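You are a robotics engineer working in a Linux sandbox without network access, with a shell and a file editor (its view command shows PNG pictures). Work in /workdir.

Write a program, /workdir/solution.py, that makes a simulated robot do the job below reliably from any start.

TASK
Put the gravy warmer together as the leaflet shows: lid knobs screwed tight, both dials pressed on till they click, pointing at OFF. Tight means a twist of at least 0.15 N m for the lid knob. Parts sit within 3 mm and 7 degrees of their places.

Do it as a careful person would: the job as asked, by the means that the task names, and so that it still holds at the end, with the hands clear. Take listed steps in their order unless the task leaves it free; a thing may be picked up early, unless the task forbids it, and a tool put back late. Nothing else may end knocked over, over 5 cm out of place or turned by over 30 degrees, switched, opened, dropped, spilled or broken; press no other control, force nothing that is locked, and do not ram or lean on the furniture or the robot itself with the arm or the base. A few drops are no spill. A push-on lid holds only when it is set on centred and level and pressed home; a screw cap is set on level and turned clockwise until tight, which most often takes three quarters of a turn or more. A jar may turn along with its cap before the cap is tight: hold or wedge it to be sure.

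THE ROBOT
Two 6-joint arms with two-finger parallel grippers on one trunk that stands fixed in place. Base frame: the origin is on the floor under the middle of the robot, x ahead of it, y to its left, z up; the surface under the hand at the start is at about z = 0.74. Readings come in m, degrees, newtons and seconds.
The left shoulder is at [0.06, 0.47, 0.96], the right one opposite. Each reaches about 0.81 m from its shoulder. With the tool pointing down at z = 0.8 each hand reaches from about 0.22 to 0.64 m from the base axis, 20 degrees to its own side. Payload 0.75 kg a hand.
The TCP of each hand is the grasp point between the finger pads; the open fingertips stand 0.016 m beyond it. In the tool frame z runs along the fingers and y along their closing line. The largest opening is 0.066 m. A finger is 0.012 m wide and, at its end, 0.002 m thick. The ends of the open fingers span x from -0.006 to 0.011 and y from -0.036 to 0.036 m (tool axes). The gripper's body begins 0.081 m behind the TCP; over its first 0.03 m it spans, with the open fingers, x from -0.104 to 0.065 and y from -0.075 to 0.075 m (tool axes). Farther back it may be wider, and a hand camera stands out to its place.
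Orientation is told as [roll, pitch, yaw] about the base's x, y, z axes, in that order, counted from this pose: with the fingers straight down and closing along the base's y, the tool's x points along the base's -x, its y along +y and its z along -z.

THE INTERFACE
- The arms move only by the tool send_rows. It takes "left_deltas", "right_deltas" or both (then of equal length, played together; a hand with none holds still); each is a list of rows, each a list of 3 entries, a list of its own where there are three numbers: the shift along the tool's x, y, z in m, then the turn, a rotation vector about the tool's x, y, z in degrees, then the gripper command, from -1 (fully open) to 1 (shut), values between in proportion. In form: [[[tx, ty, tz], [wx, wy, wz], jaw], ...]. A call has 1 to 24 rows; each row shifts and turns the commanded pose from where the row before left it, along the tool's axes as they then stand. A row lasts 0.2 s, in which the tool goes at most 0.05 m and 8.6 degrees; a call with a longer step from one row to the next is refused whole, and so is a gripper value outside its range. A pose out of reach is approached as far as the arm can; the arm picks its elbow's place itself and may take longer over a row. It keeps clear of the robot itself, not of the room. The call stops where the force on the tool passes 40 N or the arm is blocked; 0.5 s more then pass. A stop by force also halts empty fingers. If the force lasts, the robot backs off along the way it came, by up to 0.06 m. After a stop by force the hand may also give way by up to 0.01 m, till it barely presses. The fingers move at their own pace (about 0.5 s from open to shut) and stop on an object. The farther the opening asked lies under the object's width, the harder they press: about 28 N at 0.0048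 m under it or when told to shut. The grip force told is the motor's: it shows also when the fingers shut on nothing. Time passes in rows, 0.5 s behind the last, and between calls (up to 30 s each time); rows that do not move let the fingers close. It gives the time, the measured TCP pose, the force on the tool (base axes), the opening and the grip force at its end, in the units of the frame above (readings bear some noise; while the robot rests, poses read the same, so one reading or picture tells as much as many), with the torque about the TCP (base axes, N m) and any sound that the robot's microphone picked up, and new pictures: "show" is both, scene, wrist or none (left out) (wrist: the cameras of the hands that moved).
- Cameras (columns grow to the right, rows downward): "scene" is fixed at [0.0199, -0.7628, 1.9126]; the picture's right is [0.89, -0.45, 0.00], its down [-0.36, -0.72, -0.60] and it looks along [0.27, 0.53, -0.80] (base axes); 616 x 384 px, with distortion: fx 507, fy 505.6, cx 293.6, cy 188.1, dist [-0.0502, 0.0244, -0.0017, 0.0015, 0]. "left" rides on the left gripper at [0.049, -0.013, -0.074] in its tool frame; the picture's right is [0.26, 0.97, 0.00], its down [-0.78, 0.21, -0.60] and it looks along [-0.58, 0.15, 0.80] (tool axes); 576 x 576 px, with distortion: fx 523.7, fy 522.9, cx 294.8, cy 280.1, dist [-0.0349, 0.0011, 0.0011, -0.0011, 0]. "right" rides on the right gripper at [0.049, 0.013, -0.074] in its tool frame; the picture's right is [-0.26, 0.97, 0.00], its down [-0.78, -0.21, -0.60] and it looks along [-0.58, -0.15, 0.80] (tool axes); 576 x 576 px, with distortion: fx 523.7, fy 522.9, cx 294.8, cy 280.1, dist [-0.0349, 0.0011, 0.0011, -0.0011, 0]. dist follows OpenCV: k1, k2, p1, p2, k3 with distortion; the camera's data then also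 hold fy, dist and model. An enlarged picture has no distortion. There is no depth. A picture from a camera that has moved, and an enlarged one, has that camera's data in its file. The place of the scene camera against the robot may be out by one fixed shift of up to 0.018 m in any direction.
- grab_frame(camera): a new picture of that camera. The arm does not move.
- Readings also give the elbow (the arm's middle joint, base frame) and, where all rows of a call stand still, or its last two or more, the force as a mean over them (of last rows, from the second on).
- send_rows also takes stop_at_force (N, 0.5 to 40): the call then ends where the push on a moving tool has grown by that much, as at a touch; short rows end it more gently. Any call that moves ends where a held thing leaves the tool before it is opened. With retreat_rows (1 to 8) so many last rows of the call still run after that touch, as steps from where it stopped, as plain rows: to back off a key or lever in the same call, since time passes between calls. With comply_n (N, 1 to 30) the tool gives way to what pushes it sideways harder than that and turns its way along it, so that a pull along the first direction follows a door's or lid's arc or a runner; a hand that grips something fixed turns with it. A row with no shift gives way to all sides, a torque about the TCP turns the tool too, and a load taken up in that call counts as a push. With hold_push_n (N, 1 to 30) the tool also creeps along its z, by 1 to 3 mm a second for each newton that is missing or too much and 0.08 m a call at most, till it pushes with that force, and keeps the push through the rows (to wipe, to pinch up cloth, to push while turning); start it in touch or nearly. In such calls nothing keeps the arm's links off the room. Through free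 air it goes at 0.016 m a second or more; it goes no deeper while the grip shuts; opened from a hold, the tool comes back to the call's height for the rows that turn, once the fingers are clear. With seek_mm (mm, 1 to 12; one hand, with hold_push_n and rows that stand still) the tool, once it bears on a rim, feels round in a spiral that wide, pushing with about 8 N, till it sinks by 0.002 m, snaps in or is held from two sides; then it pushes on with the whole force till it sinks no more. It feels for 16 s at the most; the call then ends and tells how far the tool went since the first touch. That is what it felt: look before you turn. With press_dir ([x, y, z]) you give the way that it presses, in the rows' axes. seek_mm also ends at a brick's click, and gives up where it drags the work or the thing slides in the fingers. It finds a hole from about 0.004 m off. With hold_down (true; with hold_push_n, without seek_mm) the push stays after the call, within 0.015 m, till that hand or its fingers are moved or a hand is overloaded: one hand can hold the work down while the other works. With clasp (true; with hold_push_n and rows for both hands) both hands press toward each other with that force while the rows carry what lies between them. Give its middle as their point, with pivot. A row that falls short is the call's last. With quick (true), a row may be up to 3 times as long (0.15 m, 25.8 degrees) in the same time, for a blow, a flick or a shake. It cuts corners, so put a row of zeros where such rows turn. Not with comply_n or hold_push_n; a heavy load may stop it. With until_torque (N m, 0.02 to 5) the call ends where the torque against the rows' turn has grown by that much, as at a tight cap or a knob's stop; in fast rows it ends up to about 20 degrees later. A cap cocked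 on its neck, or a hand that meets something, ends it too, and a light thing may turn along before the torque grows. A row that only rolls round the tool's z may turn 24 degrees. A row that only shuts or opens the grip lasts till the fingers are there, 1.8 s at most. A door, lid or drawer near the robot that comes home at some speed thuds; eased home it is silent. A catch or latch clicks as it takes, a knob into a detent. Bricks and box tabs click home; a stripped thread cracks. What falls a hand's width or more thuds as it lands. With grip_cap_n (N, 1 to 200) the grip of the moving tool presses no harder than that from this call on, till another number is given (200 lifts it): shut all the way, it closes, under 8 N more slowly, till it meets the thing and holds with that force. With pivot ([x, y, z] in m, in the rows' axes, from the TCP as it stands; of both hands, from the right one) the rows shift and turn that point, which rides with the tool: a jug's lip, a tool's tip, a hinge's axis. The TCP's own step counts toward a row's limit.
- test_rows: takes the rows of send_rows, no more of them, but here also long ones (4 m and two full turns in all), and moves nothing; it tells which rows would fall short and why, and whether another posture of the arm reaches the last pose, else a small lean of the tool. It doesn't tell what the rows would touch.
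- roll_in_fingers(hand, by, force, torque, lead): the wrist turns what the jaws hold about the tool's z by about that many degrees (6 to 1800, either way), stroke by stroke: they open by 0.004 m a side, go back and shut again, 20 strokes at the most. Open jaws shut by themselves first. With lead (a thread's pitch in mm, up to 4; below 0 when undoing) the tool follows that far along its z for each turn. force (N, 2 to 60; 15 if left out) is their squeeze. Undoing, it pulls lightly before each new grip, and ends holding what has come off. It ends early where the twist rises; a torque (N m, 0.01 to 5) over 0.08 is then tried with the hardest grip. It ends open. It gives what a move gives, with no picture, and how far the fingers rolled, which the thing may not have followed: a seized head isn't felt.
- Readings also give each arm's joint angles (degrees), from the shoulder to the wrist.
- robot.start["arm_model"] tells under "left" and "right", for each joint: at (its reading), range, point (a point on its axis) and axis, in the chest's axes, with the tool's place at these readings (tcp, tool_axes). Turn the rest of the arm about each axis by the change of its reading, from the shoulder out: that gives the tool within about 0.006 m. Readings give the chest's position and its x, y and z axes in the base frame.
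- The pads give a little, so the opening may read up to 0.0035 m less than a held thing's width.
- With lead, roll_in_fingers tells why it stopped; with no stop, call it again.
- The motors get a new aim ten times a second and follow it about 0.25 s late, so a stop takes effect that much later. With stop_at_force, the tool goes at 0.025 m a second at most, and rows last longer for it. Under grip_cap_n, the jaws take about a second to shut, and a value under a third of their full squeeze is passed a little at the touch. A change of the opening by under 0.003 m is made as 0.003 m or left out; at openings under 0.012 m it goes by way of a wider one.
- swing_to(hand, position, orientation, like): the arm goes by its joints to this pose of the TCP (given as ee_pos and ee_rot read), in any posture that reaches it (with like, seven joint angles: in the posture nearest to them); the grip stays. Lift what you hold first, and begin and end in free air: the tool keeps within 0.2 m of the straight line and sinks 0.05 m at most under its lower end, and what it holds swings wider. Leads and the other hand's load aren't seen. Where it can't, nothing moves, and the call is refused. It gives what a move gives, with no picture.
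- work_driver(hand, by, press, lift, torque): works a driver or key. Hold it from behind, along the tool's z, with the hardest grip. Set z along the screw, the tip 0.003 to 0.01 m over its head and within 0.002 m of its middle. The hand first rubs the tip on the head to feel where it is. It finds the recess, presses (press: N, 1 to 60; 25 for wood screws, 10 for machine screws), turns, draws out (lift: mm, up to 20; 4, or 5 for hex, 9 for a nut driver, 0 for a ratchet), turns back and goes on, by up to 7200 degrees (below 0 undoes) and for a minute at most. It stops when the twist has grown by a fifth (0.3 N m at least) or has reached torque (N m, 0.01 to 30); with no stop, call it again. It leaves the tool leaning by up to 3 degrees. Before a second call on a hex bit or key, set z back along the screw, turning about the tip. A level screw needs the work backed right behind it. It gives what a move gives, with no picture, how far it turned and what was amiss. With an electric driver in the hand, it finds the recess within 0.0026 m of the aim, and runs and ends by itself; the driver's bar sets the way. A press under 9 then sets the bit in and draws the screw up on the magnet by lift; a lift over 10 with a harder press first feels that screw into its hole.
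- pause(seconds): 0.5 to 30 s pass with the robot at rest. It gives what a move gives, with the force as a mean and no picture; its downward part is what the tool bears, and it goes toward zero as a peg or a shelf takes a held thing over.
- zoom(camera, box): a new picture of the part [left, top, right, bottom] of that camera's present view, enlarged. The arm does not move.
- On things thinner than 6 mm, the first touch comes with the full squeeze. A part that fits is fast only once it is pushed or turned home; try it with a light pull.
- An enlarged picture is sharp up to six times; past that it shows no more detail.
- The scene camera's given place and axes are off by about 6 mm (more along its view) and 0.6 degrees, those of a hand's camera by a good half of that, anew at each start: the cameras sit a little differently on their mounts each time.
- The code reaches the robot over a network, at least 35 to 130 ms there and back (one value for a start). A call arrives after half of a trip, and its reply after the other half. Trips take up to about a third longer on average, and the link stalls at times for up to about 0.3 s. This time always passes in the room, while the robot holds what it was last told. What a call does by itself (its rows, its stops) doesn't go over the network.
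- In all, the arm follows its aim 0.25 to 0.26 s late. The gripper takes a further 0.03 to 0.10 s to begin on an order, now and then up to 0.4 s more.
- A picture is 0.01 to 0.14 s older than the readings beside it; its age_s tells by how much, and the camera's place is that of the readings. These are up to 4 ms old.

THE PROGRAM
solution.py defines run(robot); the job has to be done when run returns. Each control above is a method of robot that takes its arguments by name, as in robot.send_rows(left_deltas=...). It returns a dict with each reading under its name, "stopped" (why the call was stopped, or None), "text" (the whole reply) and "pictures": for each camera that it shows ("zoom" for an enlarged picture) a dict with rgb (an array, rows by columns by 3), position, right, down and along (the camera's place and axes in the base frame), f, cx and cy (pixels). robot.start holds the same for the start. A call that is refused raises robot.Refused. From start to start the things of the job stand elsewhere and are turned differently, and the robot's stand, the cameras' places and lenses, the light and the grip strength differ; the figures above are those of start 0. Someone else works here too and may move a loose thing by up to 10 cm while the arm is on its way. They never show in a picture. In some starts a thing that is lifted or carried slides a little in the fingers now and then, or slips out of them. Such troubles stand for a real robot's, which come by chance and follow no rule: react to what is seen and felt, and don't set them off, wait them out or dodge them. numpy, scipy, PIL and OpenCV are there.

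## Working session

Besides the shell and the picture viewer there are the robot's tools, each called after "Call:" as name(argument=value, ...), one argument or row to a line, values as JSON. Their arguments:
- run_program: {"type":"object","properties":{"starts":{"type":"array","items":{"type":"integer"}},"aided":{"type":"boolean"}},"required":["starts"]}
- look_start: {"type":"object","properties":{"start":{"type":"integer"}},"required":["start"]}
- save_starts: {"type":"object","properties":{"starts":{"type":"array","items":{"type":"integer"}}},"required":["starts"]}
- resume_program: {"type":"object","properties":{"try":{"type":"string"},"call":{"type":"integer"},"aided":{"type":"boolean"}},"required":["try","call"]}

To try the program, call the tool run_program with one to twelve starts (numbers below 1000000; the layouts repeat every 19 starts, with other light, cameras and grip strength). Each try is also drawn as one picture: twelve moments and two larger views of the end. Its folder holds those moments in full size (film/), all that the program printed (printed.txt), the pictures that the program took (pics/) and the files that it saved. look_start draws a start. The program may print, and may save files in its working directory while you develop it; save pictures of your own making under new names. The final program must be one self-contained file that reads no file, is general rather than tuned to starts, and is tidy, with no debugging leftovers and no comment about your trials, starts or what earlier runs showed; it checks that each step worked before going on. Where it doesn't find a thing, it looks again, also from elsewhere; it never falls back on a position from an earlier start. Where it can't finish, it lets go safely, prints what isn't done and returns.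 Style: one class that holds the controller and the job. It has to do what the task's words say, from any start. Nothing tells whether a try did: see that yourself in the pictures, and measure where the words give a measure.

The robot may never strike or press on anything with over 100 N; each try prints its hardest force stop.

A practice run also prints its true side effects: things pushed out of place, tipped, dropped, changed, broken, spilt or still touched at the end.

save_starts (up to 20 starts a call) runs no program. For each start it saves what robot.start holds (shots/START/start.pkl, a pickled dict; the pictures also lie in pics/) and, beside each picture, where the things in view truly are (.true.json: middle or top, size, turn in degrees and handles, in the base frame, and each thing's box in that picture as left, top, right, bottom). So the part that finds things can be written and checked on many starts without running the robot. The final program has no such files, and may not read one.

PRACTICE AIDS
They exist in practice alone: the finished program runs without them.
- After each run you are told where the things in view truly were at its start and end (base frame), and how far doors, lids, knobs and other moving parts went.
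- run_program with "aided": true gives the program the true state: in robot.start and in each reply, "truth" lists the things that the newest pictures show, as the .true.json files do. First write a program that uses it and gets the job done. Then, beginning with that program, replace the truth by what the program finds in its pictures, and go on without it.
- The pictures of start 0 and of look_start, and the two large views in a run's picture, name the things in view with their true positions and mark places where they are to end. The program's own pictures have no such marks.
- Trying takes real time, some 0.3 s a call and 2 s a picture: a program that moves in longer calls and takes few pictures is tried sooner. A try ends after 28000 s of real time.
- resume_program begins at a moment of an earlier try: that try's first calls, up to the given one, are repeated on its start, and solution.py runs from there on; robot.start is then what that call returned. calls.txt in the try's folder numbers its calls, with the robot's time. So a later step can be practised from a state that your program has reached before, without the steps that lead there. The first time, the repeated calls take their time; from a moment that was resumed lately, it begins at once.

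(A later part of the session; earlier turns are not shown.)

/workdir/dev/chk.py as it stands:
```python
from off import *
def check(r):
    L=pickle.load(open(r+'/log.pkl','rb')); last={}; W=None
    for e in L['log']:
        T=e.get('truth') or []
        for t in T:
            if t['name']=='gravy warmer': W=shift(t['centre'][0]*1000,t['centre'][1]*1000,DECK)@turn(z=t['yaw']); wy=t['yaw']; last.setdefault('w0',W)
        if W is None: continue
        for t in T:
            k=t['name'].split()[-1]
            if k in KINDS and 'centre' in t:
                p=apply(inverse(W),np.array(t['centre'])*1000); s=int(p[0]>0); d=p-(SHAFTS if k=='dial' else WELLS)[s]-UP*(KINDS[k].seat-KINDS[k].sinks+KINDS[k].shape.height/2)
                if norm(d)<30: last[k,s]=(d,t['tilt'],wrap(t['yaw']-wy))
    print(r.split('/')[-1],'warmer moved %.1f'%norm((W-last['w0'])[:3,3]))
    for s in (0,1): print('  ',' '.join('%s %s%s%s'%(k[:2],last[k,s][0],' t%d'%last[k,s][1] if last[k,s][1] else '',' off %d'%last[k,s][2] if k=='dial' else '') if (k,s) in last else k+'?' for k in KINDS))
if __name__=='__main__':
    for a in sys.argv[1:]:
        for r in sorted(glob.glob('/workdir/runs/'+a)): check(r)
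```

```bash
cd /workdir && cat src/e_looking.py src/f_handling.py
```

```text
    # ------------------------------------------------------------ looking

    def look(self, arm, point=None, radius=None):
        """A picture of the arm's camera, enlarged to so much round a point if one is given."""
        tool = self.tool(arm)
        view = Record(arm=arm, q=arm.q, width=arm.width, pose=tool @ self.camera_mount(arm), **vars(arm.lens))
        box = np.array([0, 0, FRAME, FRAME])
        if point is not None:
            half = np.clip(1.1 * view.focal * radius / norm(point - view.pose[:3, 3]), 56, FRAME / 2)
            middle = np.clip(project(view, point), half, FRAME - half)
            box = np.r_[middle - half, middle + half]
        picture = self.robot.zoom(camera=arm.name, box=[int(round(b)) for b in box])['pictures']['zoom']
        view.rgb = np.ascontiguousarray(picture['rgb'])
        view.focal, view.centre = np.float32(picture['f']), np.float32([picture['cx'], picture['cy']])
        hidden = sum(hull_mask(view, apply(tool, finger_points(solid, side, arm.width)))
                     for solid in FINGER_SOLIDS for side in (1, -1))
        view.clear = cv2.erode((hidden == 0).astype(np.uint8), np.ones((11, 11)), borderValue=0)
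        return prepare_edges(view)

    def face(self, arm, point, distance, aside=0.0, lean=0.0, but=None):
        """Brings the camera to a clear view of a point, about that far off, that far round it and with that lean."""
        ray = unit(np.r_[((294, 200) - arm.lens.centre) / arm.lens.focal, 1])
        ways = np.array(list(product(range(-75, 76, 15), range(-30, 41, 10), (1.0, 1.3, 1.7))))
        tools = np.array([hand_pose(heading(point - arm.shoulder) + azimuth, tip, point)
                          @ shift(*-apply(self.camera_mount(arm), ray * distance * scale)) for azimuth, tip, scale in ways])
        costs = self.pose_costs(arm, tools, arm.width, 35.0, self.lying())
        costs += (((ways - [aside, lean, 1]) / [45, 25, 0.4]) ** 2).sum(1)
        eyes = (tools @ self.camera_mount(arm))[:, :3, 3]
        sights = point + np.linspace(30, distance, 20)[:, None] * unit(eyes - point)[:, None]
        costs += 6 * np.clip(1 - self.gaps(sights, self.lying(but))[1:].min((0, 2)) / 16, 0, 1)
        if costs.min() > 25:
            raise Setback(f'the {arm.name} camera has no view of {point.round()}')
        self.travel(arm, tools[costs.argmin()])

    def learn(self, predict, slack, view, model, least, rounds=1):
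        """Fits a model whose pose in the camera follows from the state, and corrects the state by what is found.

        slack is the covariance of what the state cannot explain. Tells whether the model was there.
        """
        expected = predict(self.state)
        slopes = jacobian(lambda state: untwist(inverse(expected) @ predict(state)), self.state)
        spread = slopes @ self.doubt @ slopes.T + slack
        fit = fit_pose(view, model, view.pose @ expected, spread, self.rng, rounds)
        if fit.match < least or fit.hits < 50:
            return False
        gain = self.doubt @ slopes.T @ np.linalg.inv(spread)
        self.revise(self.state + gain @ untwist(inverse(view.pose @ expected) @ fit.pose))
        self.doubt = self.doubt - gain @ (spread - fit.spread) @ gain.T
        return True

    def calibrate_camera(self, arm, views):
        """Finds how the camera sits on the hand from the open fingers, which stand still in all its pictures."""
        view = Record(**vars(views[0]))
        view.rgb, view.clear = np.mean([v.rgb for v in views], axis=0), np.pad(np.ones((FRAME - 8,) * 2, np.uint8), 4)
        edges = np.vstack([polyline(finger_points(FINGER_OUTLINE, side, view.width), 1.0) for side in (1, -1)])
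        return self.learn(lambda state: inverse(self.camera_mount(arm, state)), variances(*[0.05] * 3, *[0.1] * 3),
                          prepare_edges(view), lambda eye: edges, 0.7, rounds=2)

    def unscreened(self, edges, pose, eye, but=None):
        """Those edges of a thing at a pose that no other part hides from the eye, which is given in its frame."""
        for part in self.parts:
            if part is not but and part.pose is not None and norm((part.pose - pose)[:3, 3]) < 220:
                local = inverse(part.pose) @ pose
                edges = edges[~screened(KINDS[part.kind].shape, apply(local, edges[:, :3]), apply(local, eye))]
        return edges

    # ------------------------------------------------------------ the warmer

    def warmer_edges(self, eye):
        return self.unscreened(WARMER_EDGES, self.warmer(), eye)

    def sight_warmer(self, view, rounds=1):
        """Corrects the calibration and the warmer's place by its top; False if that is not where it should be."""
        arm = view.arm

        def camera(state):
            return forward(arm, view.q + state[arm.offsets]) @ self.camera_mount(arm, state)

        in_camera = inverse(camera(self.state)) @ self.warmer()
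        wobble = jacobian(lambda v: untwist(inverse(in_camera) @ twist(v) @ in_camera), np.zeros(6))
        slack = wobble @ variances(0.15, 0.15, 0.2, 0.5, 0.5, 0.5) @ wobble.T
        found = self.learn(lambda state: inverse(camera(state)) @ self.warmer(state), slack, view, self.warmer_edges,
                           0.55, rounds)
        view.pose = camera(self.state)
        return found

    def spot_warmer(self, view):
        """Searches a whole picture for the warmer; tells whether it shows there beyond doubt."""
        for guess in dark_plates(view):
            fits = []
            for plate, pose in product(PLATES, (guess, guess @ turn(z=180))):
                if not self.table or angle_between(pose[:3, 0], self.warmer()[:3, 0]) <= 90:
                    fit = fit_pose(view, lambda eye: moved(shift(*-plate), self.warmer_edges(eye + plate)), pose,
                                   variances(2.5, 2.5, 4, 8, 8, 10), self.rng, rounds=2)
                    fits.append((fit, apply(fit.pose, -plate)))
            (best, middle), (second, _) = sorted(fits, key=lambda item: -item[0].hits)[:2]
            if best.match > 0.6 and best.hits > max(120, second.hits + 35):
                middle = on_plane(view, project(view, middle), UP * DECK)
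                self.revise(np.r_[self.state[:24], middle, heading(best.pose[:3, 0])])
                self.doubt[24:, 24:] += variances(15, 15, 0, 4)
                return self.sight_warmer(view, rounds=3)
        return False

    def stand_at(self, arm, azimuth, radius, lean, z):
        """Goes to a lookout, given from the arm's shoulder with the azimuth counted away from the other arm."""
        azimuth *= arm.side
        self.travel(arm, hand_pose(azimuth, lean, arm.shoulder * [1, 1, 0] + apply(turn(z=azimuth), [radius, 0, z])))

    def find_warmer(self, arms):
        for arm, lookout in product(arms, WARMER_LOOKOUTS):
            self.stand_at(arm, *lookout)
            view = self.look(arm)
            if self.sight_warmer(view, rounds=3) or self.spot_warmer(view):
                return view
        raise Setback('the warmer is nowhere to be seen')

    def check_warmer(self, arm, point, distance, aside=0.0, lean=0.0):
        """Looks at a point of the warmer to see where it stands now, and searches for it if it has been moved."""
        for turned in (0, -35, 35):
            self.face(arm, apply(self.warmer(), point), distance, aside + turned, lean)
            view = self.look(arm)
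            if self.sight_warmer(view, rounds=2):
                return view
            if not self.spot_warmer(view):
                self.find_warmer([arm])
        raise Setback('the warmer does not show from near by')

    # ------------------------------------------------------------ the parts

    def fit_part(self, view, kind, pose, spread, but=None, rounds=1):
        def model(eye):
            edges = outline(KINDS[kind].shape, eye)
            if self.on_warmer(pose):
                edges = edges[(apply(pose, edges[:, :3])[:, 2] > DECK) | (norm(edges[:, :2], axis=1) < 50)]
            return self.unscreened(edges, pose, eye, but) if but else edges

        fit = fit_pose(view, model, pose, spread, self.rng, rounds)
        fit.kind, fit.good = kind, fit.match > KINDS[kind].match and fit.hits > 40
        return fit

    def adopt(self, part, view, pose):
        """Records a part's pose as seen in a view, a dial's with its pointer along y."""
        angle = pointer_turn(view, pose) if part.kind == 'dial' else None
        part.pose, part.pointer_seen = pose @ turn(z=angle or 0), angle is not None
        if view.arm.load is part:
            view.arm.hold = inverse(self.tool(view.arm)) @ part.pose

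    def measure(self, arm, part, lean, stray, height=1.5):
        """Corrects a part's pose, which may be out by about so much, from where the camera is; False if it is gone."""
        kind = KINDS[part.kind]
        view = self.look(arm, middle_of(part), kind.shape.size / 2 + 2.5 * stray + 4)
        pivot = apply(inverse(arm.hold), FINGERTIPS) if arm.load is part else kind.shape.middle
        fit = self.fit_part(view, part.kind, part.pose, leeway(part.pose, pivot, lean, stray, height), part, rounds=2)
        if fit.good:
            self.adopt(part, view, fit.pose)
        return fit.good

    def identify(self, view, kinds, spot, ground):
        """The best fit of a part of these kinds lying toward a spot, or None."""
        fits, tries = [], [[(kind, *way) for way in rest_poses(kind, view, spot, ground)] for kind in kinds]
        for ways in zip(*tries):
            fits += [fit for fit in (self.fit_part(view, *way) for way in ways) if fit.good]
            if any(fit.match > 1.3 * KINDS[fit.kind].match for fit in fits):
                break
        return max(fits, key=lambda fit: fit.hits * fit.match, default=None)

    def register(self, view, fit):
        """Decides which part has been found: one that was missing, or else the nearest of its kind, which was moved."""
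        if fit.kind == 'crock':
            rim = project(view, apply(fit.pose, circle(57, 74, 60)[:, :3]))
            red = np.median(redness(sample(view.rgb, rim))[sample(view.clear, rim) > 0]) > 0.35
            parts = [part for part in self.parts if part.kind == 'crock' and (part.index == 0) == red]
        else:
            parts = [part for part in self.parts if part.kind == fit.kind]

        def unlikelihood(part):
            return 25 if part.pose is None else norm((part.pose - fit.pose)[:3, 3]) + 1000 * self.on_warmer(part.pose)

        part = min(parts, key=unlikelihood)
        if unlikelihood(part) < 150:
            self.adopt(part, view, fit.pose)

    def notice(self, arm, keenness=1.0):
        """Takes a wide picture, and a close one of each spot on the wood that no known thing accounts for."""
        view = self.look(arm)
        for kinds, radius, z, least in ((('lid', 'crock'), 58, 780, 0.11), (('dial', 'collar', 'knob'), 15, 757, 0.22)):
            for spot in odd_spots(view, radius, z, least / keenness)[:10]:
                sight = spot + np.arange(-25, 400, 5)[:, None] * unit(view.pose[:3, 3] - spot)
                if self.gaps(sight[sight[:, 2] > BOARD + 5], self.lying()).min() > 4 and all(
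                        norm(sight - middle_of(part), axis=1).min() > 15 for part in self.lying()):
                    close = self.look(arm, spot, 1.3 * radius + 20)
                    fit = self.identify(close, kinds, spot, (TABLE + BOARD) / 2)
                    if fit:
                        self.register(close, fit)
        return view

    def nearer_arm(self, point):
        return min(self.arms, key=lambda arm: norm(point - arm.shoulder))

    def search(self, part):
        """If a part is missing, looks for it where it was lost and then all over the table."""
        near = self.warmer()[:3, 3] if part.lost_at is None else part.lost_at
        places = [near] + sorted((np.array([x, y, BOARD]) for x in (330, 490, 650) for y in np.linspace(-520, 520, 7)),
                                 key=lambda place: norm(place - near))
        for aside, place in product((0, 50, -50), places):
            if part.pose is not None:
                return
            arm = self.nearer_arm(place)
            self.face(arm, np.r_[place[:2], BOARD], 380, aside, -20)
            self.notice(arm, keenness=1.7)
        raise Setback(f'a {part.kind} is nowhere to be seen')

    def examine(self, arm, part):
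        """Takes a close look at a part, from other sides too if need be; if it is gone, finds it again."""
        shape, last = KINDS[part.kind].shape, middle_of(part)
        for aside, lean in ((0, 0), (45, 10), (-45, 10)):
            self.face(arm, last, 170 + 2 * shape.radius, aside, lean, part)
            if self.measure(arm, part, 2.0, 3.0) or self.measure(arm, part, 9.0, 8.0, 7.0):
                return
            known, part.pose = part.pose, None
            self.notice(arm)
            if part.pose is not None:
                raise Setback(f'the {part.kind} is not where it was')
            part.pose = known
        part.pose, part.lost_at = None, last
        raise Setback(f'the {part.kind} is not where it was')

    def survey(self):
        """Calibrates each arm on the warmer, finds the parts and maps what else is on the table."""
        sheets = []
        for arm in self.arms:
            self.take_over(arm)
            arm.parked = False
            self.park(arm)
        for arm in self.arms:
            backdrops = []
            for lookout in WARMER_LOOKOUTS[2::-1] + WARMER_LOOKOUTS[3:]:
                self.stand_at(arm, *lookout)
                backdrops.append(self.look(arm))
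                if len(backdrops) >= 3 and self.calibrate_camera(arm, backdrops):
                    break
            else:
                raise Setback(f'the {arm.name} camera does not show its fingers')
            self.find_warmer([arm])
            for distance, aside, lean in ((330, 45, 20), (220, 20, 30), (270, 0, 0), (220, -20, 30), (330, -45, 20)):
                view = self.check_warmer(arm, np.array([0, -35.0, 0]), distance, aside * arm.side, lean)
            sheets.append(wood_from_above(view))
            for lookout in TABLE_LOOKOUTS:
                self.stand_at(arm, *lookout)
                sheets.append(wood_from_above(self.notice(arm)))
        self.table = map_table(sheets, lambda points: self.gaps(points, self.lying())[1:].min(0) < 35)

    # ------------------------------------------------------------ planning

    def entry(self, part, pose):
        """How far straight up or down a part has to go at a pose."""
        return KINDS[part.kind].entry if self.on_warmer(pose) else 6

    def grasps(self, arm, part, pose, ways, lifted=True):
        """Tool poses and their costs for a part at a pose: a row for each way to hold it, a column for each spin."""
        tools = (pose @ SPINS[None] @ np.linalg.inv(ways)[:, None]).reshape(-1, 4, 4)
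        parts = self.lying(part) + [Record(kind=part.kind, pose=pose)]
        costs = self.pose_costs(arm, tools, KINDS[part.kind].width + SLACK, 2.5, parts)
        if lifted:
            above = shift(z=self.entry(part, pose) + 25) @ tools
            costs += 0.3 * (1 + KINDS[part.kind].weight) * strain(self.readings_for(arm, above))
        return tools.reshape(len(ways), -1, 4, 4), costs.reshape(len(ways), -1)

    def hold_costs(self, part, pose):
        """The least cost of a part at a pose for each arm and each way to hold it."""
        ways, dislike = holds(part)
        return np.array([self.grasps(arm, part, pose, ways)[1].min(1) + dislike for arm in self.arms])

    def free_spots(self, part):
        """Level places with room to set a part down, the roomiest first."""
        radius = KINDS[part.kind].shape.radius
        spots = np.array([[x, y, z] for x in range(260, 680, 15) for y in range(-500, 501, 15) for z in (TABLE, BOARD, DECK)])
        feet = spots[:, None] + circle(radius + 8, -3, 12)[:, :3]
        borne = (self.gaps(feet, []).min(0) < 0).all(1) & (read_map(self.table.inland, spots) > radius + 20)
        spots = spots[borne]
        room = np.zeros(len(spots))
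        for reach in np.arange(0, radius + 80, 10):
            ring = spots[:, None] + circle(reach, 6 if reach < radius + 35 else 18, 24)[:, :3]
            room += 10 * ((room == reach) & (self.gaps(ring, self.lying(part)).min((0, 2)) > 4))
        chosen = []
        for spot, space in sorted(zip(spots, room), key=lambda item: -item[1]):
            if space > radius + 22 and all(norm(spot - other) > 110 for other in chosen):
                chosen.append(spot)
        if part.kind == 'crock':
            wells = [self.seat('crock', station)[:3, 3] for station in (0, 1)]
            chosen += [well for well in wells if all(norm(well - p.pose[:3, 3]) > 60 for p in self.lying(part))]
        return chosen

    def route(self, part, seat):
        """The first leg of the easiest way to a seat, by other places if the part must change hands or be righted.

        Returns the whole way's cost, the arm, how it is to hold the part, and where it is to set it down.
        """
        stops = [seat, part.pose]
        costs = [self.hold_costs(part, pose) for pose in stops]
        if (costs[0] + costs[1]).min() > REGRASP + 4:
            spots = self.free_spots(part)
            stops += [shift(*spot) for spot in spots]
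            if tilt(part.pose) > 60:
                shape = KINDS[part.kind].shape
                near = sorted((spot for spot in spots if spot[2] < DECK), key=lambda spot: norm(spot - middle_of(part)))
                stops += [shift(*spot + UP * shape.radius) @ spin @ turn(y=90) @ shift(*-shape.middle)
                          for spot in near[:3] for spin in SPINS[::4]]
            costs += [self.hold_costs(part, pose) for pose in stops[2:]]
        costs = np.array(costs)
        legs = (costs[:, None] + costs[None]).min((2, 3))
        onward = np.r_[0, np.full(len(stops) - 1, np.inf)]
        for _ in range(3):
            onward[2:] = (legs + onward).min(1)[2:] + REGRASP
        stop = (legs[1] + onward).argmin()
        arm, way = np.unravel_index((costs[1] + costs[stop]).argmin(), costs[1].shape)
        return legs[1, stop] + onward[stop], self.arms[arm], holds(part)[0][way], stops[stop]

    # ------------------------------------------------------------ picking and placing

    def best_grasp(self, arm, part, pose, hold):
        """The easiest tool pose for a part held that way, and for a dial on its shaft the one that leaves it at OFF."""
        (tools,), (costs,) = self.grasps(arm, part, pose, hold[None])
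        if costs.min() > 25:
            raise Setback(f'the {arm.name} arm cannot get at the {part.kind}')
        if part.kind == 'dial' and arm.load:
            costs = costs + [min(1.2, abs(self.off_error(tool @ hold)) / 80) for tool in tools]
        return tools[costs.argmin()]

    def track(self, arm, part, tool):
        """Looks at a part that is just ahead of the fingers, and shifts a tool pose by as much as the part is off."""
        before = middle_of(part)
        if not self.measure(arm, part, 1.0, 2.0) or norm(middle_of(part) - before) > 8:
            raise Setback(f'the {part.kind} is not at the fingers')
        return shift(*middle_of(part) - before) @ tool

    def reach_round(self, arm, part, tool):
        """Brings the open fingers round a part at about that tool pose, checking on the way where the part is."""
        self.set_jaws(arm, KINDS[part.kind].width + SLACK)
        self.approach(arm, backed(tool))
        tool = self.track(arm, part, tool)
        self.glide(arm, tool, 8)
        self.settle(arm, self.track(arm, part, tool), within=(1.3, 1.2))

    def close_on(self, arm, part):
        self.set_jaws(arm, 0)
        if abs(arm.width - KINDS[part.kind].width) > 5:
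            raise Setback(f'the fingers missed the {part.kind}')

    def measure_load(self, arm):
        """Sees how the part sits in the fingers now."""
        if not (self.measure(arm, arm.load, 2.0, 1.5) or self.measure(arm, arm.load, 10.0, 4.0, 4.0)):
            raise Setback(f'the {arm.load.kind} does not show in the fingers')

    def pick(self, arm, part, hold):
        self.reach_round(arm, part, self.best_grasp(arm, part, part.pose, hold))
        self.close_on(arm, part)
        arm.load, arm.hold = part, inverse(self.tool(arm)) @ part.pose
        self.glide(arm, shift(z=self.entry(part, part.pose) + 18) @ self.tool(arm), 7)
        self.measure_load(arm)

    def base_offset(self, arm, goal):
        """How far the thing under a goal is off its known place, as far as it shows past the held part."""
        kind = KINDS[arm.load.kind]
        view = self.look(arm, goal[:3, 3], 45 + kind.shape.radius)
        base = self.fitted(kind.base, arm.load.station)
        if base and norm((base.pose - goal)[:2, 3]) < 10:
            known = base.pose
            fit = self.fit_part(view, base.kind, known, variances(0.3, 0.3, 0.01, 1.5, 1.5, 1.2), base, rounds=2)
        else:
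            under = (inverse(self.warmer()) @ goal)[:3, 3] * [1, 1, 0]
            known = self.warmer() @ shift(*under)
            fit = fit_pose(view, lambda eye: moved(shift(*-under), self.warmer_edges(eye + under)), known,
                           variances(0.3, 0.3, 0.3, 1.5, 1.5, 1.2), self.rng, rounds=2)
        if fit.count > 80 and fit.match < 0.3:
            raise Setback(f'the seat of the {arm.load.kind} is not where it was')
        return (fit.pose - known)[:3, 3] * (fit.match > 0.5 and fit.hits > 40)

    def lower(self, arm, goal, height):
        """Lowers the held part gently to a height above a goal; returns how far above the goal it then is."""
        for extra in (0, 3):
            self.glide(arm, shift(z=height - extra) @ goal @ inverse(arm.hold), 4, push=2.5)
            if (arm.load.pose - goal)[2, 3] < height + 2:
                break
        return (arm.load.pose - goal)[2, 3]

    def place(self, arm, seat):
        """Sets the held part on a seat on the warmer, steering by sight."""
        part, entry = arm.load, KINDS[arm.load.kind].entry
        goal = seat = self.best_grasp(arm, part, seat, arm.hold) @ arm.hold

        def above(height):
            return shift(z=height) @ goal @ inverse(arm.hold)

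        self.approach(arm, above(entry + 32))
        for nudge in ((0, 0), (0, 0), (1.5, 0), (-0.8, 1.3), (-0.8, -1.3)):
            self.measure_load(arm)
            self.glide(arm, above(entry + 17), 8)
            goal = shift(*nudge) @ shift(*self.base_offset(arm, seat)) @ seat
            self.glide(arm, above(entry + 6), 5)
            self.measure_load(arm)
            self.settle(arm, above(entry + 4.5), arm.hold[:3, 3], (0.7, 2.5))
            if entry < 12 or self.lower(arm, goal, entry - 8) < entry - 4:
                self.lower(arm, goal, 0)
                self.measure_load(arm)
                if (part.pose - goal)[2, 3] < 2.8:
                    return
            self.glide(arm, above(entry + 28), 7)
        raise Setback(f'the {part.kind} does not go down')

    def put_down(self, arm, goal):
        """Leaves the held part at a free spot."""
        if goal[2, 3] < DECK - 20 and self.on_warmer(goal):
            self.place(arm, goal)
        else:
            goal = self.best_grasp(arm, arm.load, goal, arm.hold) @ arm.hold
            self.approach(arm, shift(z=35) @ goal @ inverse(arm.hold))
            self.measure(arm, arm.load, 4.0, 2.0)
            self.lower(arm, goal, -1)
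        self.let_go(arm)

    def let_go(self, arm):
        self.set_jaws(arm, arm.width + SLACK * (arm.jaw > 0.9))
        arm.load = None
        self.withdraw(arm)
        self.set_jaws(arm, OPENING)

    def bring(self, part):
        """Takes a part to its seat, in as many legs as that needs. Returns the arm, which still holds it there."""
        for _ in range(5):
            _, arm, hold, stop = self.route(part, self.seat(part.kind, part.station))
            final = norm(stop - self.seat(part.kind, part.station)) < 1
            if self.on_warmer(stop):
                stop = inverse(self.warmer()) @ stop
                self.inspect(arm, int(stop[0, 3] > 0), self.fitted(KINDS[part.kind].base, part.station) if final else None)
                stop = self.seat(part.kind, part.station) if final else self.warmer() @ stop
            before = middle_of(part)
            self.examine(arm, part)
            if norm(middle_of(part) - before) < 15:
                self.pick(arm, part, hold)
                if final:
                    self.place(arm, stop)
                    return arm
                self.put_down(arm, stop)
                self.examine(arm, part)
        raise Setback(f'the {part.kind} did not get to its seat')

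    def move_out(self, part):
        """Takes a part from a tight place beside the warmer, where the crocks would leave the hand too little room."""
        costs = self.hold_costs(part, part.pose)
        if box_gap(*self.boxes()[0], middle_of(part)) < 70 and costs.min() > 4:
            stops = [shift(*spot) for spot in self.free_spots(part) if box_gap(*self.boxes()[0], spot) > 70]
            costs = np.array([costs + self.hold_costs(part, stop) for stop in stops])
            stop, arm, way = np.unravel_index(costs.argmin(), costs.shape)
            self.examine(self.arms[arm], part)
            self.pick(self.arms[arm], part, holds(part)[0][way])
            self.put_down(self.arms[arm], stops[stop])

    def recover(self):
        """After a setback: sets down what a hand still holds, and draws the hands clear."""
        for arm in self.arms:
            part = arm.load
            if part:
                self.set_jaws(arm, 0)
                if arm.width < KINDS[part.kind].width / 2:
                    part.lost_at, part.pose, arm.load = middle_of(part), None, None
            if arm.load:
                self.glide(arm, shift(z=self.entry(part, part.pose) + 10) @ self.tool(arm), 5)
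                stops = [shift(*spot) for spot in self.free_spots(part)]
                self.put_down(arm, min(stops, key=lambda stop: self.grasps(arm, part, stop, arm.hold[None])[1].min()))
            elif not arm.parked:
                self.let_go(arm)
```

```bash
cd /workdir && cat src/g_job.py src/z_run.py; cat dev/dbg.py dev/main.py dev/build.sh dev/lg
```

```text
    # ------------------------------------------------------------ turning and pressing

    def stance(self, part):
        """The arm and the hold that turn a standing part farthest in one stroke, and the spins between which they can."""
        ways, choices = holds(part)[0], []
        for arm in self.arms:
            costs = self.grasps(arm, part, shift(*part.pose[:3, 3]), ways, lifted=False)[1]
            for count in range(3, 32):
                worst = ndimage.maximum_filter1d(costs, count, mode='wrap', origin=-(count // 2))
                way, low = np.unravel_index(worst.argmin(), worst.shape)
                stance = Record(arm=arm, hold=ways[way], low=10.0 * low, high=10.0 * (low + count - 1))
                choices.append((worst.min() + 30 / (count - 1), stance))
        cost, stance = min(choices, key=lambda choice: choice[0])
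        if cost > 35:
            raise Setback(f'no arm can turn the {part.kind}')
        return stance

    @staticmethod
    def spun(part, stance, spin):
        return shift(*part.pose[:3, 3]) @ turn(z=spin) @ inverse(stance.hold)

    def orbit(self, part, stance, start, end, push=0.0, drift=(0, 0)):
        """Swings the hand about a part's axis from one spin to another; returns the twist that it then feels."""
        arm, rows = stance.arm, abs(end - start) / (4.5 if push else 7.0)
        tools = [shift(*share * np.array(drift)) @ self.spun(part, stance, start + (end - start) * share)
                 for share in np.r_[0, eased(rows)]]
        self.follow(arm, self.readings_for(arm, tools), push)
        return arm.torque[2] + np.cross((self.tool(arm) - part.pose)[:3, 3] / 1000, arm.force)[2]

    def regrip(self, part, stance, spin):
        """Centres the open fingers on a part and shuts them."""
        self.settle(stance.arm, self.track(stance.arm, part, self.spun(part, stance, spin)), within=(1.2, 1.8))
        self.close_on(stance.arm, part)

    def off_error(self, pose):
        """How far a dial at this pose has to turn to point at OFF."""
        return wrap(self.state[27] - heading(pose[:3, 0]))

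    def point_at_off(self, dial):
        stance = self.stance(dial)
        arm, middle = stance.arm, (stance.low + stance.high) / 2
        self.reach_round(arm, dial, self.spun(dial, stance, middle))
        spin = middle
        for _ in range(10):
            if abs(self.off_error(dial.pose)) < 2.0:
                break
            half = np.clip(self.off_error(dial.pose) / 2, stance.low - middle, stance.high - middle)
            self.orbit(dial, stance, spin, middle - half)
            self.regrip(dial, stance, middle - half)
            spin = middle + half
            self.orbit(dial, stance, middle - half, spin, push=0.5)
            dial.pose = dial.pose @ turn(z=2 * half)
            self.set_jaws(arm, KINDS['dial'].width + SLACK)
            self.measure(arm, dial, 1.5, 2.0)
        self.let_go(arm)
        return arm

    def press_home(self, dial):
        """Presses on a dial with the fingertips, harder and harder until it clicks."""
        ways = np.array(list(product(range(0, 360, 15), LEANS)))
        tips = FINGERTIPS + np.outer(np.sign(ways[:, 1]), [5, 0, 0])
        top = apply(dial.pose, UP * KINDS['dial'].shape.height)
        tools = np.array([hand_pose(*way, top) @ shift(*-tip) for way, tip in zip(ways, tips)])
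        costs = np.array([self.pose_costs(arm, tools, 12.0, 5.0, self.lying(dial)) for arm in self.arms])
        which, way = np.unravel_index((costs + (ways[:, 1] / 30) ** 2).argmin(), costs.shape)
        arm, tool = self.arms[which], tools[way]
        self.approach(arm, backed(tool))
        tool = self.track(arm, dial, tool)
        self.set_jaws(arm, 12.0)
        self.glide(arm, shift(z=14) @ tool)
        self.glide(arm, shift(z=5) @ tool, 5)
        self.settle(arm, shift(z=4) @ tool)
        self.glide(arm, tool, 3, push=1.5)
        self.sounds = []
        for push in (8, 14, 19, 24, 28, 32, 35):
            self.follow(arm, [arm.q] * 3, push)
            dial.fast = any('snap' in sound or 'click' in sound for sound in self.sounds)
            if dial.fast or norm(arm.force) > 35:
                break
        self.set_jaws(arm, 12.0)
        self.glide(arm, shift(z=15) @ tool, 8)
        self.let_go(arm)
        if not dial.fast:
            raise Setback('the dial did not click')
        return arm

    def set_dial(self, dial):
        """Turns a dial that is on its shaft to OFF and presses it home."""
        if abs(self.off_error(dial.pose)) > 2.5:
            self.verify(self.point_at_off(dial), dial)
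        if abs(self.off_error(dial.pose)) < 4 and not dial.fast:
            self.verify(self.press_home(dial), dial)
        if abs(self.off_error(dial.pose)) >= 4:
            raise Setback('the dial does not point at OFF')

    def start_thread(self, arm):
        """Turns the knob that has just been set on its stud as far as the present grip allows."""
        knob, arm.load = arm.load, None
        axis = Record(pose=shift(*knob.pose[:3, 3]))
        stance = Record(arm=arm, hold=inverse(self.tool(arm)) @ axis.pose)
        costs = self.grasps(arm, knob, axis.pose, stance.hold[None], lifted=False)[1][0]
        steps = np.cumprod(costs[:-13:-1] < costs[0] + 3).sum()
        knob.stance, knob.twists = None, []
        self.orbit(axis, stance, 0, -10 * steps, push=5.0)

    @staticmethod
    def firm_strokes(knob):
        """How many strokes in a row have met a tight knob's twist, counted beyond that of the first, free strokes."""
        return int(np.cumprod([felt - np.median(knob.twists[:5]) > TIGHT for felt in knob.twists[::-1]]).sum())

    def offsets(self, station):
        """How far the crock and the lid stand from the middle of their well."""
        return [(apply(self.fitted(kind, station).pose, UP * height) - apply(self.warmer(), WELLS[station]))[:2]
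                for kind, height in (('crock', 72), ('lid', 6))]

    def wind(self, knob):
        """Turns a knob clockwise for some strokes, each of which also steers the lid toward its middle.

        The hand bears down meanwhile, which keeps the lid from turning along until the twist is well past tight.
        """
        stance, (crock, lid) = knob.stance, self.offsets(knob.station)
        arm, spin = stance.arm, stance.high
        self.reach_round(arm, knob, self.spun(knob, stance, spin))
        home, habit = knob.pose[:2, 3] + crock / 2 - lid, np.zeros(2)
        for stroke in range(12):
            firm = self.firm_strokes(knob)
            if stroke and (firm >= 3 or stroke >= 9 and not firm):
                break
            start = min(stance.high, stance.low + 70) if firm else stance.high
            if stroke:
                self.orbit(knob, stance, spin, start)
            self.regrip(knob, stance, start)
            miss = np.clip(home - knob.pose[:2, 3], -2, 2)
            habit = np.clip(habit + 0.4 * miss, -1.5, 1.5)
            overdue = len(knob.twists) * (stance.high - stance.low) > 1900
            spin, push = stance.low, 14.0 if firm or overdue else 10.0
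            knob.twists.append(self.orbit(knob, stance, start, spin, push, miss + habit))
            self.set_jaws(arm, KINDS['knob'].width + SLACK)
        self.let_go(arm)

    def screw_down(self, knob):
        """Winds a knob on until it sits on its collar and has held against three firm twists; then centres the lid."""
        stance = knob.stance = knob.stance or self.stance(knob)
        while not knob.fast:
            if (len(knob.twists) - 4) * (stance.high - stance.low) > 2800:
                raise Setback('the knob does not get tight')
            self.wind(knob)
            self.verify(stance.arm, knob)
            gap = (knob.pose - self.fitted('collar', knob.station).pose)[2, 3] - KINDS['collar'].shape.height
            knob.fast = self.firm_strokes(knob) >= 3 and gap < 1.2
        for limit in (1.6, 1.8, 2.0, 2.2):
            crock, lid = self.offsets(knob.station)
            if max(norm(crock) - 0.4, norm(lid), norm(lid - crock)) > limit:
                self.centre(knob)
                self.verify(stance.arm, knob)

    def centre(self, knob):
        """Slides a lid by its knob to the middle of the well, after nudging the crock there if that stands off."""
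        stance, (crock, lid) = knob.stance, self.offsets(knob.station)
        arm, spin = stance.arm, (stance.low + stance.high) / 2
        self.reach_round(arm, knob, self.spun(knob, stance, spin))
        well = knob.pose[:2, 3] - lid
        for goal in [well - 2 * unit(crock), well] if norm(crock) > 1.7 else [well + crock / 2]:
            for _ in range(3):
                if norm(goal - knob.pose[:2, 3]) > 0.8:
                    self.regrip(knob, stance, spin)
                    self.measure(arm, knob, 1.5, 2.0)
                    miss = np.clip(goal - knob.pose[:2, 3], -6, 6)
                    self.settle(arm, shift(*miss + 0.4 * unit(miss)) @ self.tool(arm), within=(0.7, 2.5))
                    self.set_jaws(arm, KINDS['knob'].width + SLACK)
                    self.measure(arm, knob, 1.5, 2.0)
        self.let_go(arm)

    # ------------------------------------------------------------ the job

    def fitted(self, kind, station):
        return next((part for part in self.parts if part.kind == kind and part.station == station), None)

    def seat(self, kind, station):
        """The pose in which a part belongs: over its shaft, in its well, in its crock or on its lid's stud."""
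        seat = self.warmer() @ shift(*(SHAFTS if kind == 'dial' else WELLS)[station] + UP * KINDS[kind].seat)
        guide = KINDS[kind].base and self.fitted('crock' if kind == 'lid' else 'lid', station)
        if guide:
            seat[:2, 3] = apply(guide.pose, UP * (seat - guide.pose)[2, 3])[:2]
        return seat

    def seated(self, part):
        """Whether a part is down in its well or crock, or on its shaft or stud."""
        if part.pose is None:
            return False
        kind, (x, y, z) = KINDS[part.kind], (part.pose - self.seat(part.kind, part.station))[:3, 3]
        low, high = -kind.sinks - 4, 3.5 - kind.sinks * (part.kind == 'crock')
        return np.hypot(x, y) < 7 and low < z < high and tilt(part.pose) < min(6.5, 150 / kind.shape.radius)

    def inspect(self, arm, station, part):
        """Sees where the warmer stands now and then, if one is given, how a part and those under it sit."""
        self.doubt[24:, 24:] += variances(1.5, 1.5, 0.05, 0.5)
        dial = part is not None and part.kind == 'dial'
        for aside, lean in ((0, 0), (40, 15), (-40, 15), (0, -20)):
            self.check_warmer(arm, SHAFTS[station] if dial else (SHAFTS[station] + 2 * WELLS[station]) / 3 + 30 * UP,
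                              220 if dial else 270, aside, lean)
            stack, under = [], part
            while under:
                stack, under = [under] + stack, self.fitted(KINDS[under.kind].base, station)
            seen = [self.measure(arm, p, 2.0, 2.0) or self.measure(arm, p, 9.0, 6.0, 6.0) for p in stack]
            if all(seen) and (not dial or part.pointer_seen):
                return
        for unseen in (p for p, shown in zip(stack, seen) if not shown):
            self.examine(arm, unseen)

    def verify(self, arm, part):
        self.inspect(arm, part.station, part)
        if not self.seated(part):
            raise Setback(f'the {part.kind} does not sit right')

    def install(self, part):
        """Puts one part in its place, unless it is there already, and makes it fast."""
        if self.on_warmer(part.pose):
            self.inspect(self.nearer_arm(middle_of(part)), part.station, part)
        if not self.seated(part):
            part.fast = False
            arm = self.bring(part)
            if part.kind == 'knob':
                self.start_thread(arm)
            self.let_go(arm)
            self.verify(arm, part)
        if part.kind == 'dial':
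            self.set_dial(part)
        if part.kind == 'knob':
            self.screw_down(part)

    def persist(self, step, part):
        """Does a step with a part; after a setback it frees the hands, finds what is missing and tries again."""
        for attempt in range(8):
            try:
                if attempt:
                    self.recover()
                self.search(part)
                return step(part)
            except Setback as setback:
                print(f'Trying again: {setback}.')
        raise Setback(f'the {part.kind} could not be fitted')

    def allot(self, kind):
        """Gives the two parts of a kind their stations, the easier way round; returns them, the harder one first."""
        parts = [part for part in self.parts if part.kind == kind]
        for part in parts:
            self.persist(self.search, part)
        orders = [(0, 1)] if kind == 'crock' else [(0, 1), (1, 0)]
        costs = np.array([[self.route(part, self.seat(kind, station))[0] for part, station in zip(parts, order)]
                          for order in orders])
        best = np.minimum(costs, 99).sum(1).argmin()
        for part, station in zip(parts, orders[best]):
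            part.station = station
        return parts if costs[best, 0] > costs[best, 1] else parts[::-1]

    def unfinished(self):
        """What is not as the leaflet shows it."""
        for kind, station in product(KINDS, (0, 1)):
            part = self.fitted(kind, station)
            if not (part and self.seated(part)):
                yield f'the {kind} on the {SIDES[station]} side is not in its place'
            elif kind in ('dial', 'knob') and not part.fast:
                yield f'the {kind} on the {SIDES[station]} side is loose'
            elif kind == 'dial' and abs(self.off_error(part.pose)) > 6:
                yield f'the dial on the {SIDES[station]} side does not point at OFF'

    def run(self):
        try:
            self.survey()
            for part in self.lying():
                if KINDS[part.kind].base:
                    self.persist(self.move_out, part)
            for kind in KINDS:
                for part in self.allot(kind):
                    self.persist(self.install, part)
        except Setback as setback:
            print(f'Stopped: {setback}.')
        for step in [self.recover] + [lambda arm=arm: self.park(arm) for arm in self.arms]:
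            try:
                step()
            except Setback as setback:
                print(f'While drawing back: {setback}.')
        print('\n'.join(f'Not done: {what}.' for what in self.unfinished()) or 'The gravy warmer is put together.')


def run(robot):
    WarmerAssembly(robot).run()


import pickle, time, builtins, traceback
np.set_printoptions(precision=1, suppress=True, linewidth=200)
def print(*a, **k):
    if __name__ == 'sol': return builtins.print(*a, **k)
    builtins.print(*[str(x)[:110] for x in a], **k); log('!!', *a)
def log(*a):
    if __name__ == 'sol': return builtins.print(*a)
    with open('log.txt', 'a') as f: builtins.print(*a, file=f)
LAST = [None]; _fit_pose = fit_pose
def fit_pose(*a, **k):
    LAST[0] = _fit_pose(*a, **k); return LAST[0]
class Spy:
    def __init__(s, robot):
        s.r = robot; s.start = robot.start; s.Refused = robot.Refused; s.n = 0; s.truth = robot.start.get('truth'); s.log = []; s.t = 0
    def __getattr__(s, name):
        def call(**kw):
            r = getattr(s.r, name)(**kw); s.n += 1; s.t = r.get('time', s.t)
            if r.get('truth') and name == 'zoom': s.truth = r['truth']
            s.log.append(dict(n=s.n, call=name, **{k: v for k, v in r.items() if k not in ('pictures', 'text') and (k != 'truth' or name == 'zoom')}))
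            if r.get('heard'): log('   #%d HEARD' % s.n, r['heard'])
            if r.get('stopped'): log('   #%d STOPPED' % s.n, r['stopped'])
            return r
        return call
class Dev(WarmerAssembly):
    def __init__(s, robot):
        s.views = []; s.stack = []; s.snaps = []
        super().__init__(Spy(robot))
    def say(s, *a): log('%d' % s.robot.n + ' ' * len(s.stack), *a)
    def look(s, arm, *a, **k):
        v = super().look(arm, *a, **k); v.n = s.robot.n
        v.d = dict(n=v.n, arm=arm.name, q=v.q, pose=v.pose, tool=s.tool(arm), focal=v.focal, centre=v.centre, width=v.width, state=s.state.copy(), cmd=arm.command, tag='/'.join(s.stack[-2:]), fits=[], parts=[dict(vars(p)) for p in s.parts])
        s.views.append(v.d)
        return v
    def true(s, kind, near):
        c = [t for t in s.robot.truth or [] if t['name'].endswith(kind)]
        t = min(c, key=lambda t: norm(np.array(t['centre']) * 1000 - near)) if c else None
        return t if t and norm(np.array(t['centre']) * 1000 - near) < 70 else None
    def fit_part(s, view, kind, pose, *a, **k):
        f = super().fit_part(view, kind, pose, *a, **k); s.last = f
        if s.stack[-1:] != ['identify']: view.d['fits'].append((kind, f.pose, f.match, f.hits, pose))
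        return f
    def identify(s, view, kinds, spot, *a):
        s.stack.append('identify'); f = super().identify(view, kinds, spot, *a); s.stack.pop()
        s.say('identify', spot, f and (f.kind, '%.2f' % f.match, f.pose[:3, 3], round(tilt(f.pose))))
        if f: view.d['fits'].append((f.kind, f.pose, f.match, f.hits, f.pose))
        return f
    def measure(s, arm, part, *a):
        b = part.pose; m = middle_of(part); ok = super().measure(arm, part, *a); t = s.true(part.kind, m)
        s.say('m', part.kind, '%.2f/%d' % (s.last.match, s.last.count), '' if ok else 'FAIL', 'd', middle_of(part) - m, 'tilt %.1f' % tilt(part.pose),
              *(('w', (inverse(s.warmer()) @ part.pose)[:3, 3]) if s.on_warmer(part.pose) else (part.pose[:3, 3],)), 'off %.1f %s' % (s.off_error(part.pose), part.pointer_seen) if part.kind == 'dial' else '',
              *(('T', np.array(t['centre']) * 1000 - middle_of(part), t['tilt'], t['yaw']) if t else ()))
        return ok
    def learn(s, predict, slack, view, model, *a, **k):
        b = s.state; ok = super().learn(predict, slack, view, model, *a, **k)
        s.say('learn', ok, '%.2f/%d' % (LAST[0].match, LAST[0].count), (s.state - b)[24:])
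        return ok
    def settle(s, arm, pose, point=FINGERTIPS, *a, **k):
        n = s.robot.n; b = apply(s.tool(arm), point) - apply(pose, point); r = super().settle(arm, pose, point, *a, **k)
        s.say('settle', s.robot.n - n, b, apply(s.tool(arm), point) - apply(pose, point)); return r
    def glide(s, arm, pose, *a, **k):
        super().glide(arm, pose, *a, **k)
        if s.stack[-1] in ('place', 'press_home', 'put_down'): s.say('glide', apply(s.tool(arm), FINGERTIPS) - apply(pose, FINGERTIPS), 'F', arm.force.round(), 'e%d' % arm.q[2])
    def follow(s, arm, path, push=0.0):
        super().follow(arm, path, push)
        if push and s.stack[-1] == 'press_home': s.say('push', push, (inverse(s.warmer()) @ s.tool(arm) @ shift(*FINGERTIPS))[:3, 3], 'F', arm.force)
    def orbit(s, part, stance, start, end, push=0.0, drift=(0, 0)):
        r = super().orbit(part, stance, start, end, push, drift); arm = stance.arm
        if push or end < start or arm.jaw > .9: s.say('orbit %d..%d push %.0f twist %.2f' % (start, end, push, r), apply(s.tool(arm), FINGERTIPS) - apply(s.spun(part, stance, end), FINGERTIPS), 'dr', np.array(drift), 'F', arm.force.round(), 'e%d' % arm.q[2])
        return r
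    def base_offset(s, *a):
        s.stack.append('base'); r = super().base_offset(*a); s.stack.pop(); s.say('base', r, '%.2f/%d' % (LAST[0].match, LAST[0].count)); return r
    def route(s, part, seat):
        t = time.time(); r = super().route(part, seat)
        s.say('route', part.kind, part.index, 'cost %.1f' % r[0], r[1].name, 'lean %d' % round(np.degrees(np.arctan2(r[2][2, 0], -r[2][0, 0]))), 'direct' if r[3] is seat else ('via', r[3][:3, 3], round(tilt(r[3]))), '%.1fs' % (time.time() - t)); return r
    def stance(s, part):
        r = super().stance(part); s.say('stance', r.arm.name, 'lean %d' % round(np.degrees(np.arcsin(inverse(r.hold)[0, 2]))), r.low, r.high); return r
    def close_on(s, arm, part):
        try: super().close_on(arm, part)
        finally: s.say('closed %.1f' % arm.width)
    def take_over(s, arm):
        n, b = s.robot.n, s.tool(arm); super().take_over(arm)
        d = (s.tool(arm) - b)[:3, 3]
        if n == s.robot.n or norm(d) > 1.5: s.say('sync', 'REFUSED' if n == s.robot.n else d)
    def offsets(s, st):
        r = super().offsets(st); s.say('offsets', *r); return r
    def snap(s):
        s.snaps.append((s.robot.n, pickle.dumps({k: v for k, v in vars(s).items() if k not in ('robot', 'views', 'snaps', 'table', 'last', 'stack')})))
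    def save(s):
        pickle.dump(dict(views=s.views, log=s.robot.log, snaps=s.snaps, table=s.table, state=s.state, arms=s.arms, parts=s.parts, truth0=s.robot.start.get('truth')), open('log.pkl', 'wb'))
def _wrap(name):
    def f(s, *a, **k):
        if name == 'install': s.snap(); s.save()
        s.say('>', name, *[getattr(x, 'name', None) or getattr(x, 'kind', '') + str(getattr(x, 'station', '')) for x in a if isinstance(x, Record)], 't=%d' % s.robot.t)
        s.stack.append(name); n = len(s.stack)
        try: return getattr(WarmerAssembly, name)(s, *a, **k)
        finally: del s.stack[n - 1:]
    setattr(Dev, name, f)
for _n in 'survey notice search examine inspect install pick place recover point_at_off press_home screw_down start_thread centre find_warmer wind put_down'.split(): _wrap(_n)
def resumed(robot, path, n):
    L = pickle.load(open(path, 'rb')); s = Dev.__new__(Dev)
    s.views = []; s.stack = []; s.snaps = []; s.robot = Spy(robot); s.table = L['table']; s.robot.n = n
    vars(s).update(pickle.loads(dict(L['snaps'])[n])); s.read(robot.start)
    return s
def run(robot):
    j = Dev(robot)
    try: j.run()
    except Exception: log(traceback.format_exc()); raise
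    finally: j.save(); log('END', j.robot.n, j.robot.t)
#!/bin/bash
cd /workdir
if [ -z "$1" ]; then cat src/[a-y]_*.py src/z_run.py > solution.py; else cat src/[a-y]_*.py dev/dbg.py "$@" > solution.py; fi
cat src/[a-y]_*.py dev/dbg.py > dev/sol.py
python3 -m py_compile solution.py && date
#!/bin/bash
# lg start from to
f=$(ls -d /workdir/runs/*_start$1 | tail -1)/log.txt
awk -v a=${2:-0} -v b=${3:-99999} '{ if ($1 ~ /^[0-9]+$/) n=$1; if (n>=a && n<=b) print }' $f | sed -E 's/\[ +/[/g; s/ +\]/]/g; s/([^0-9 ]|\.[0-9]) +/\1 /g' | cut -c1-${4:-170}
```

```bash
cd /workdir && python3 dev/chk.py '020_start*' 2>&1 | cut -c1-220; cat dev/show.py dev/q.py dev/ed.py
```

```text
020_start116 warmer moved 2.2
   di [ 0.5  0.7 -0.2] off 0 cr [-0.4  0.8  0. ] li [-0.3  1.8 -0.7] co [-0.3  1.8 -0.5] kn [-0.3  1.8 -0.5]
   di [ 1.   0.7 -0.2] off 1 cr [1.  0.7 0. ] li [ 0.   0.9 -0.7] co [ 1.   0.7 -0.5] kn [ 0.   0.9 -0.5]
020_start117 warmer moved 1.0
   di [ 0.6  1.  -0.2] off 0 cr [0.5 2.  0. ] li [-0.4  1.5 -0.7] co [-0.4  1.5 -0.5] kn [-0.4  1.5 -0.5]
   di [ 0.5  1.4 -0.2] off 1 cr [-0.9  2.8  0. ] li [ 1.4  5.  -0.7] co [ 1.4  5.  -0.5] kn [ 1.4  5.  -0.5]
020_start121 warmer moved 1.0
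   di [-0.2  1.3 -0.2] off 0 cr [-1.2  0.6  0. ] lid? collar? knob?
   di [ 0.6  1.2 -0.2] off -4 crock? lid? collar? knob?
020_start122 warmer moved 0.0
   dial? crock? lid? collar? knob?
   dial? crock? lid? collar? knob?
020_start123 warmer moved 1.0
   di [-0.1  1.4 -0.2] off -2 cr [-0.2  2.2  0. ] li [-0.4  3.2 -0.7] co [-1.3  3.  -0.5] knob?
   di [ 0.7  1.2 -0.2] off 1 cr [ 0.  -0.2  0. ] li [-0.9 -0.4 -0.7] co [-0.9 -0.4 -0.5] kn [-0.9 -0.4 -0.5]
020_start124 warmer moved 0.0
   di [-0.3  1.6 -0.2] off 1 cr [0.1 1.9 0. ] li [ 0.   2.9 -0.7] co [ 0.1  1.9 -0.5] kn [ 0.   2.9 -0.5]
   di [-0.9  1.  -0.2] off 1 cr [0.5 1.4 0. ] li [ 0.5  1.4 -0.7] co [ 0.5  1.4 -0.5] kn [ 0.5  1.4 -0.5]
020_start127 warmer moved 0.0
   dial? crock? lid? collar? knob?
   di [-0.2  3.7  9.8] t1 off 169 crock? lid? collar? knob?
020_start129 warmer moved 0.0
   di [-0.1  0.9 -0.2] off -1 cr [1.1 2.3 0. ] li [-0.8  1.9 -0.7] co [-0.8  1.9 -0.5] kn [-0.8  1.9 -0.5]
   di [ 0.2  1.1 -0.2] off 0 cr [-0.2  0.2  0. ] li [-1.3  0.9 -0.7] co [-0.4  1.1 -0.5] kn [-1.3  0.9 -0.5]
020_start130 warmer moved 1.0
   di [ 0.   1.  -0.2] off 3 cr [0.  0.1 0. ] lid? collar? knob?
   di [ 0.   2.  -0.2] off 0 crock? lid? collar? knob?
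020_start132 warmer moved 1.0
   di [-0.5  0.8 -0.2] off -2 cr [-0.6 -0.2  0. ] li [-2.6  0.1 -0.7] co [-1.7 -1.  -0.5] kn [-2.6  0.1 -0.5]
   di [-0.2 -0.1 -0.2] off 1 cr [ 0.9 -0.2  0. ] li [-0.9  1.  -0.7] co [-0.9  1.  -0.5] kn [-0.9  1.  -0.5]
from off import *
def show(run,pick):
    L=load(run); ims=[]
    for d in L['views']:
        if pick(d):
            v=view_of(L,d,False); im=v.rgb[...,::-1].copy()
            im[cv2.morphologyEx(v.clear,cv2.MORPH_GRADIENT,np.ones((2,2)))>0]=(255,0,255)
            for name,pose,m,h,prior in d['fits']:
                if PRIOR: draw(v,prior,lambda e:outline(KINDS[name].shape,e),im,(255,128,0))
                draw(v,pose,lambda e:outline(KINDS[name].shape,e),im)
            ims.append(label(im[::-1,::-1].copy(),'%d %s %s'%(d['n'],d['tag'].split('/')[-1],' '.join('%.2f'%f[2] for f in d['fits'])),30,1.1))
    return ims
PRIOR='P' in __import__('os').environ
if __name__=='__main__':
    ims=[]
    for r,e in zip(sys.argv[3::2],sys.argv[4::2]):
        r=sorted(glob.glob('/workdir/runs/*_start'+r))[-1].split('/')[-1] if r.isdigit() else r
        ims+=show(r,lambda d:eval(e,dict(n=d['n'],tag=d['tag'],d=d,k=d['fits'][0][0] if d['fits'] else '')))
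    sheet(ims[:60],int(sys.argv[1]),int(sys.argv[2]))
from off import *
r=sorted(glob.glob('/workdir/runs/*_start'+sys.argv[1]))[-1].split('/')[-1]
L=load(r); n=sys.argv[2]
for e in L['log']:
    if int(sys.argv[3])<=e['n']<=int(sys.argv[4]) and e['call']!='zoom':
        print(e['n'],e['call'][:5],np.array(e[n+'_ee_pos'])*1000,np.delete(e[n+'_joint angles'],2)*[a for a in L['arms'] if a.name==n][0].signs,'F',np.array(e[n+'_wrist_force']),e[n+'_torque'],'w %.1f'%(e[n+'_width']*1000),(e['stopped'] or '')[:20],e.get('heard') or '')
def sub(f,*pairs):
    f='/workdir/src/'+[x for x in __import__('os').listdir('/workdir/src') if x.startswith(f+'_')][0] if len(f)==1 else f
    s=open(f).read()
    for a,b in zip(pairs[::2],pairs[1::2]):
        assert s.count(a)==1,(f,a,s.count(a)); s=s.replace(a,b)
    open(f,'w').write(s)
def redef(f,name,text):
    import re
    f='/workdir/src/'+[x for x in __import__('os').listdir('/workdir/src') if x.startswith(f+'_')][0]
    s=open(f).read(); m=re.search(r'^( *)def %s\('%name,s,re.M); n=len(m.group(1))
    e=re.compile(r'\n\n+(?= {0,%d}\S)|\n*\Z'%n).search(s,m.start())
    open(f,'w').write(s[:m.start()]+text.strip('\n')+s[e.start():] if text else s[:m.start()]+s[e.end():])
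```

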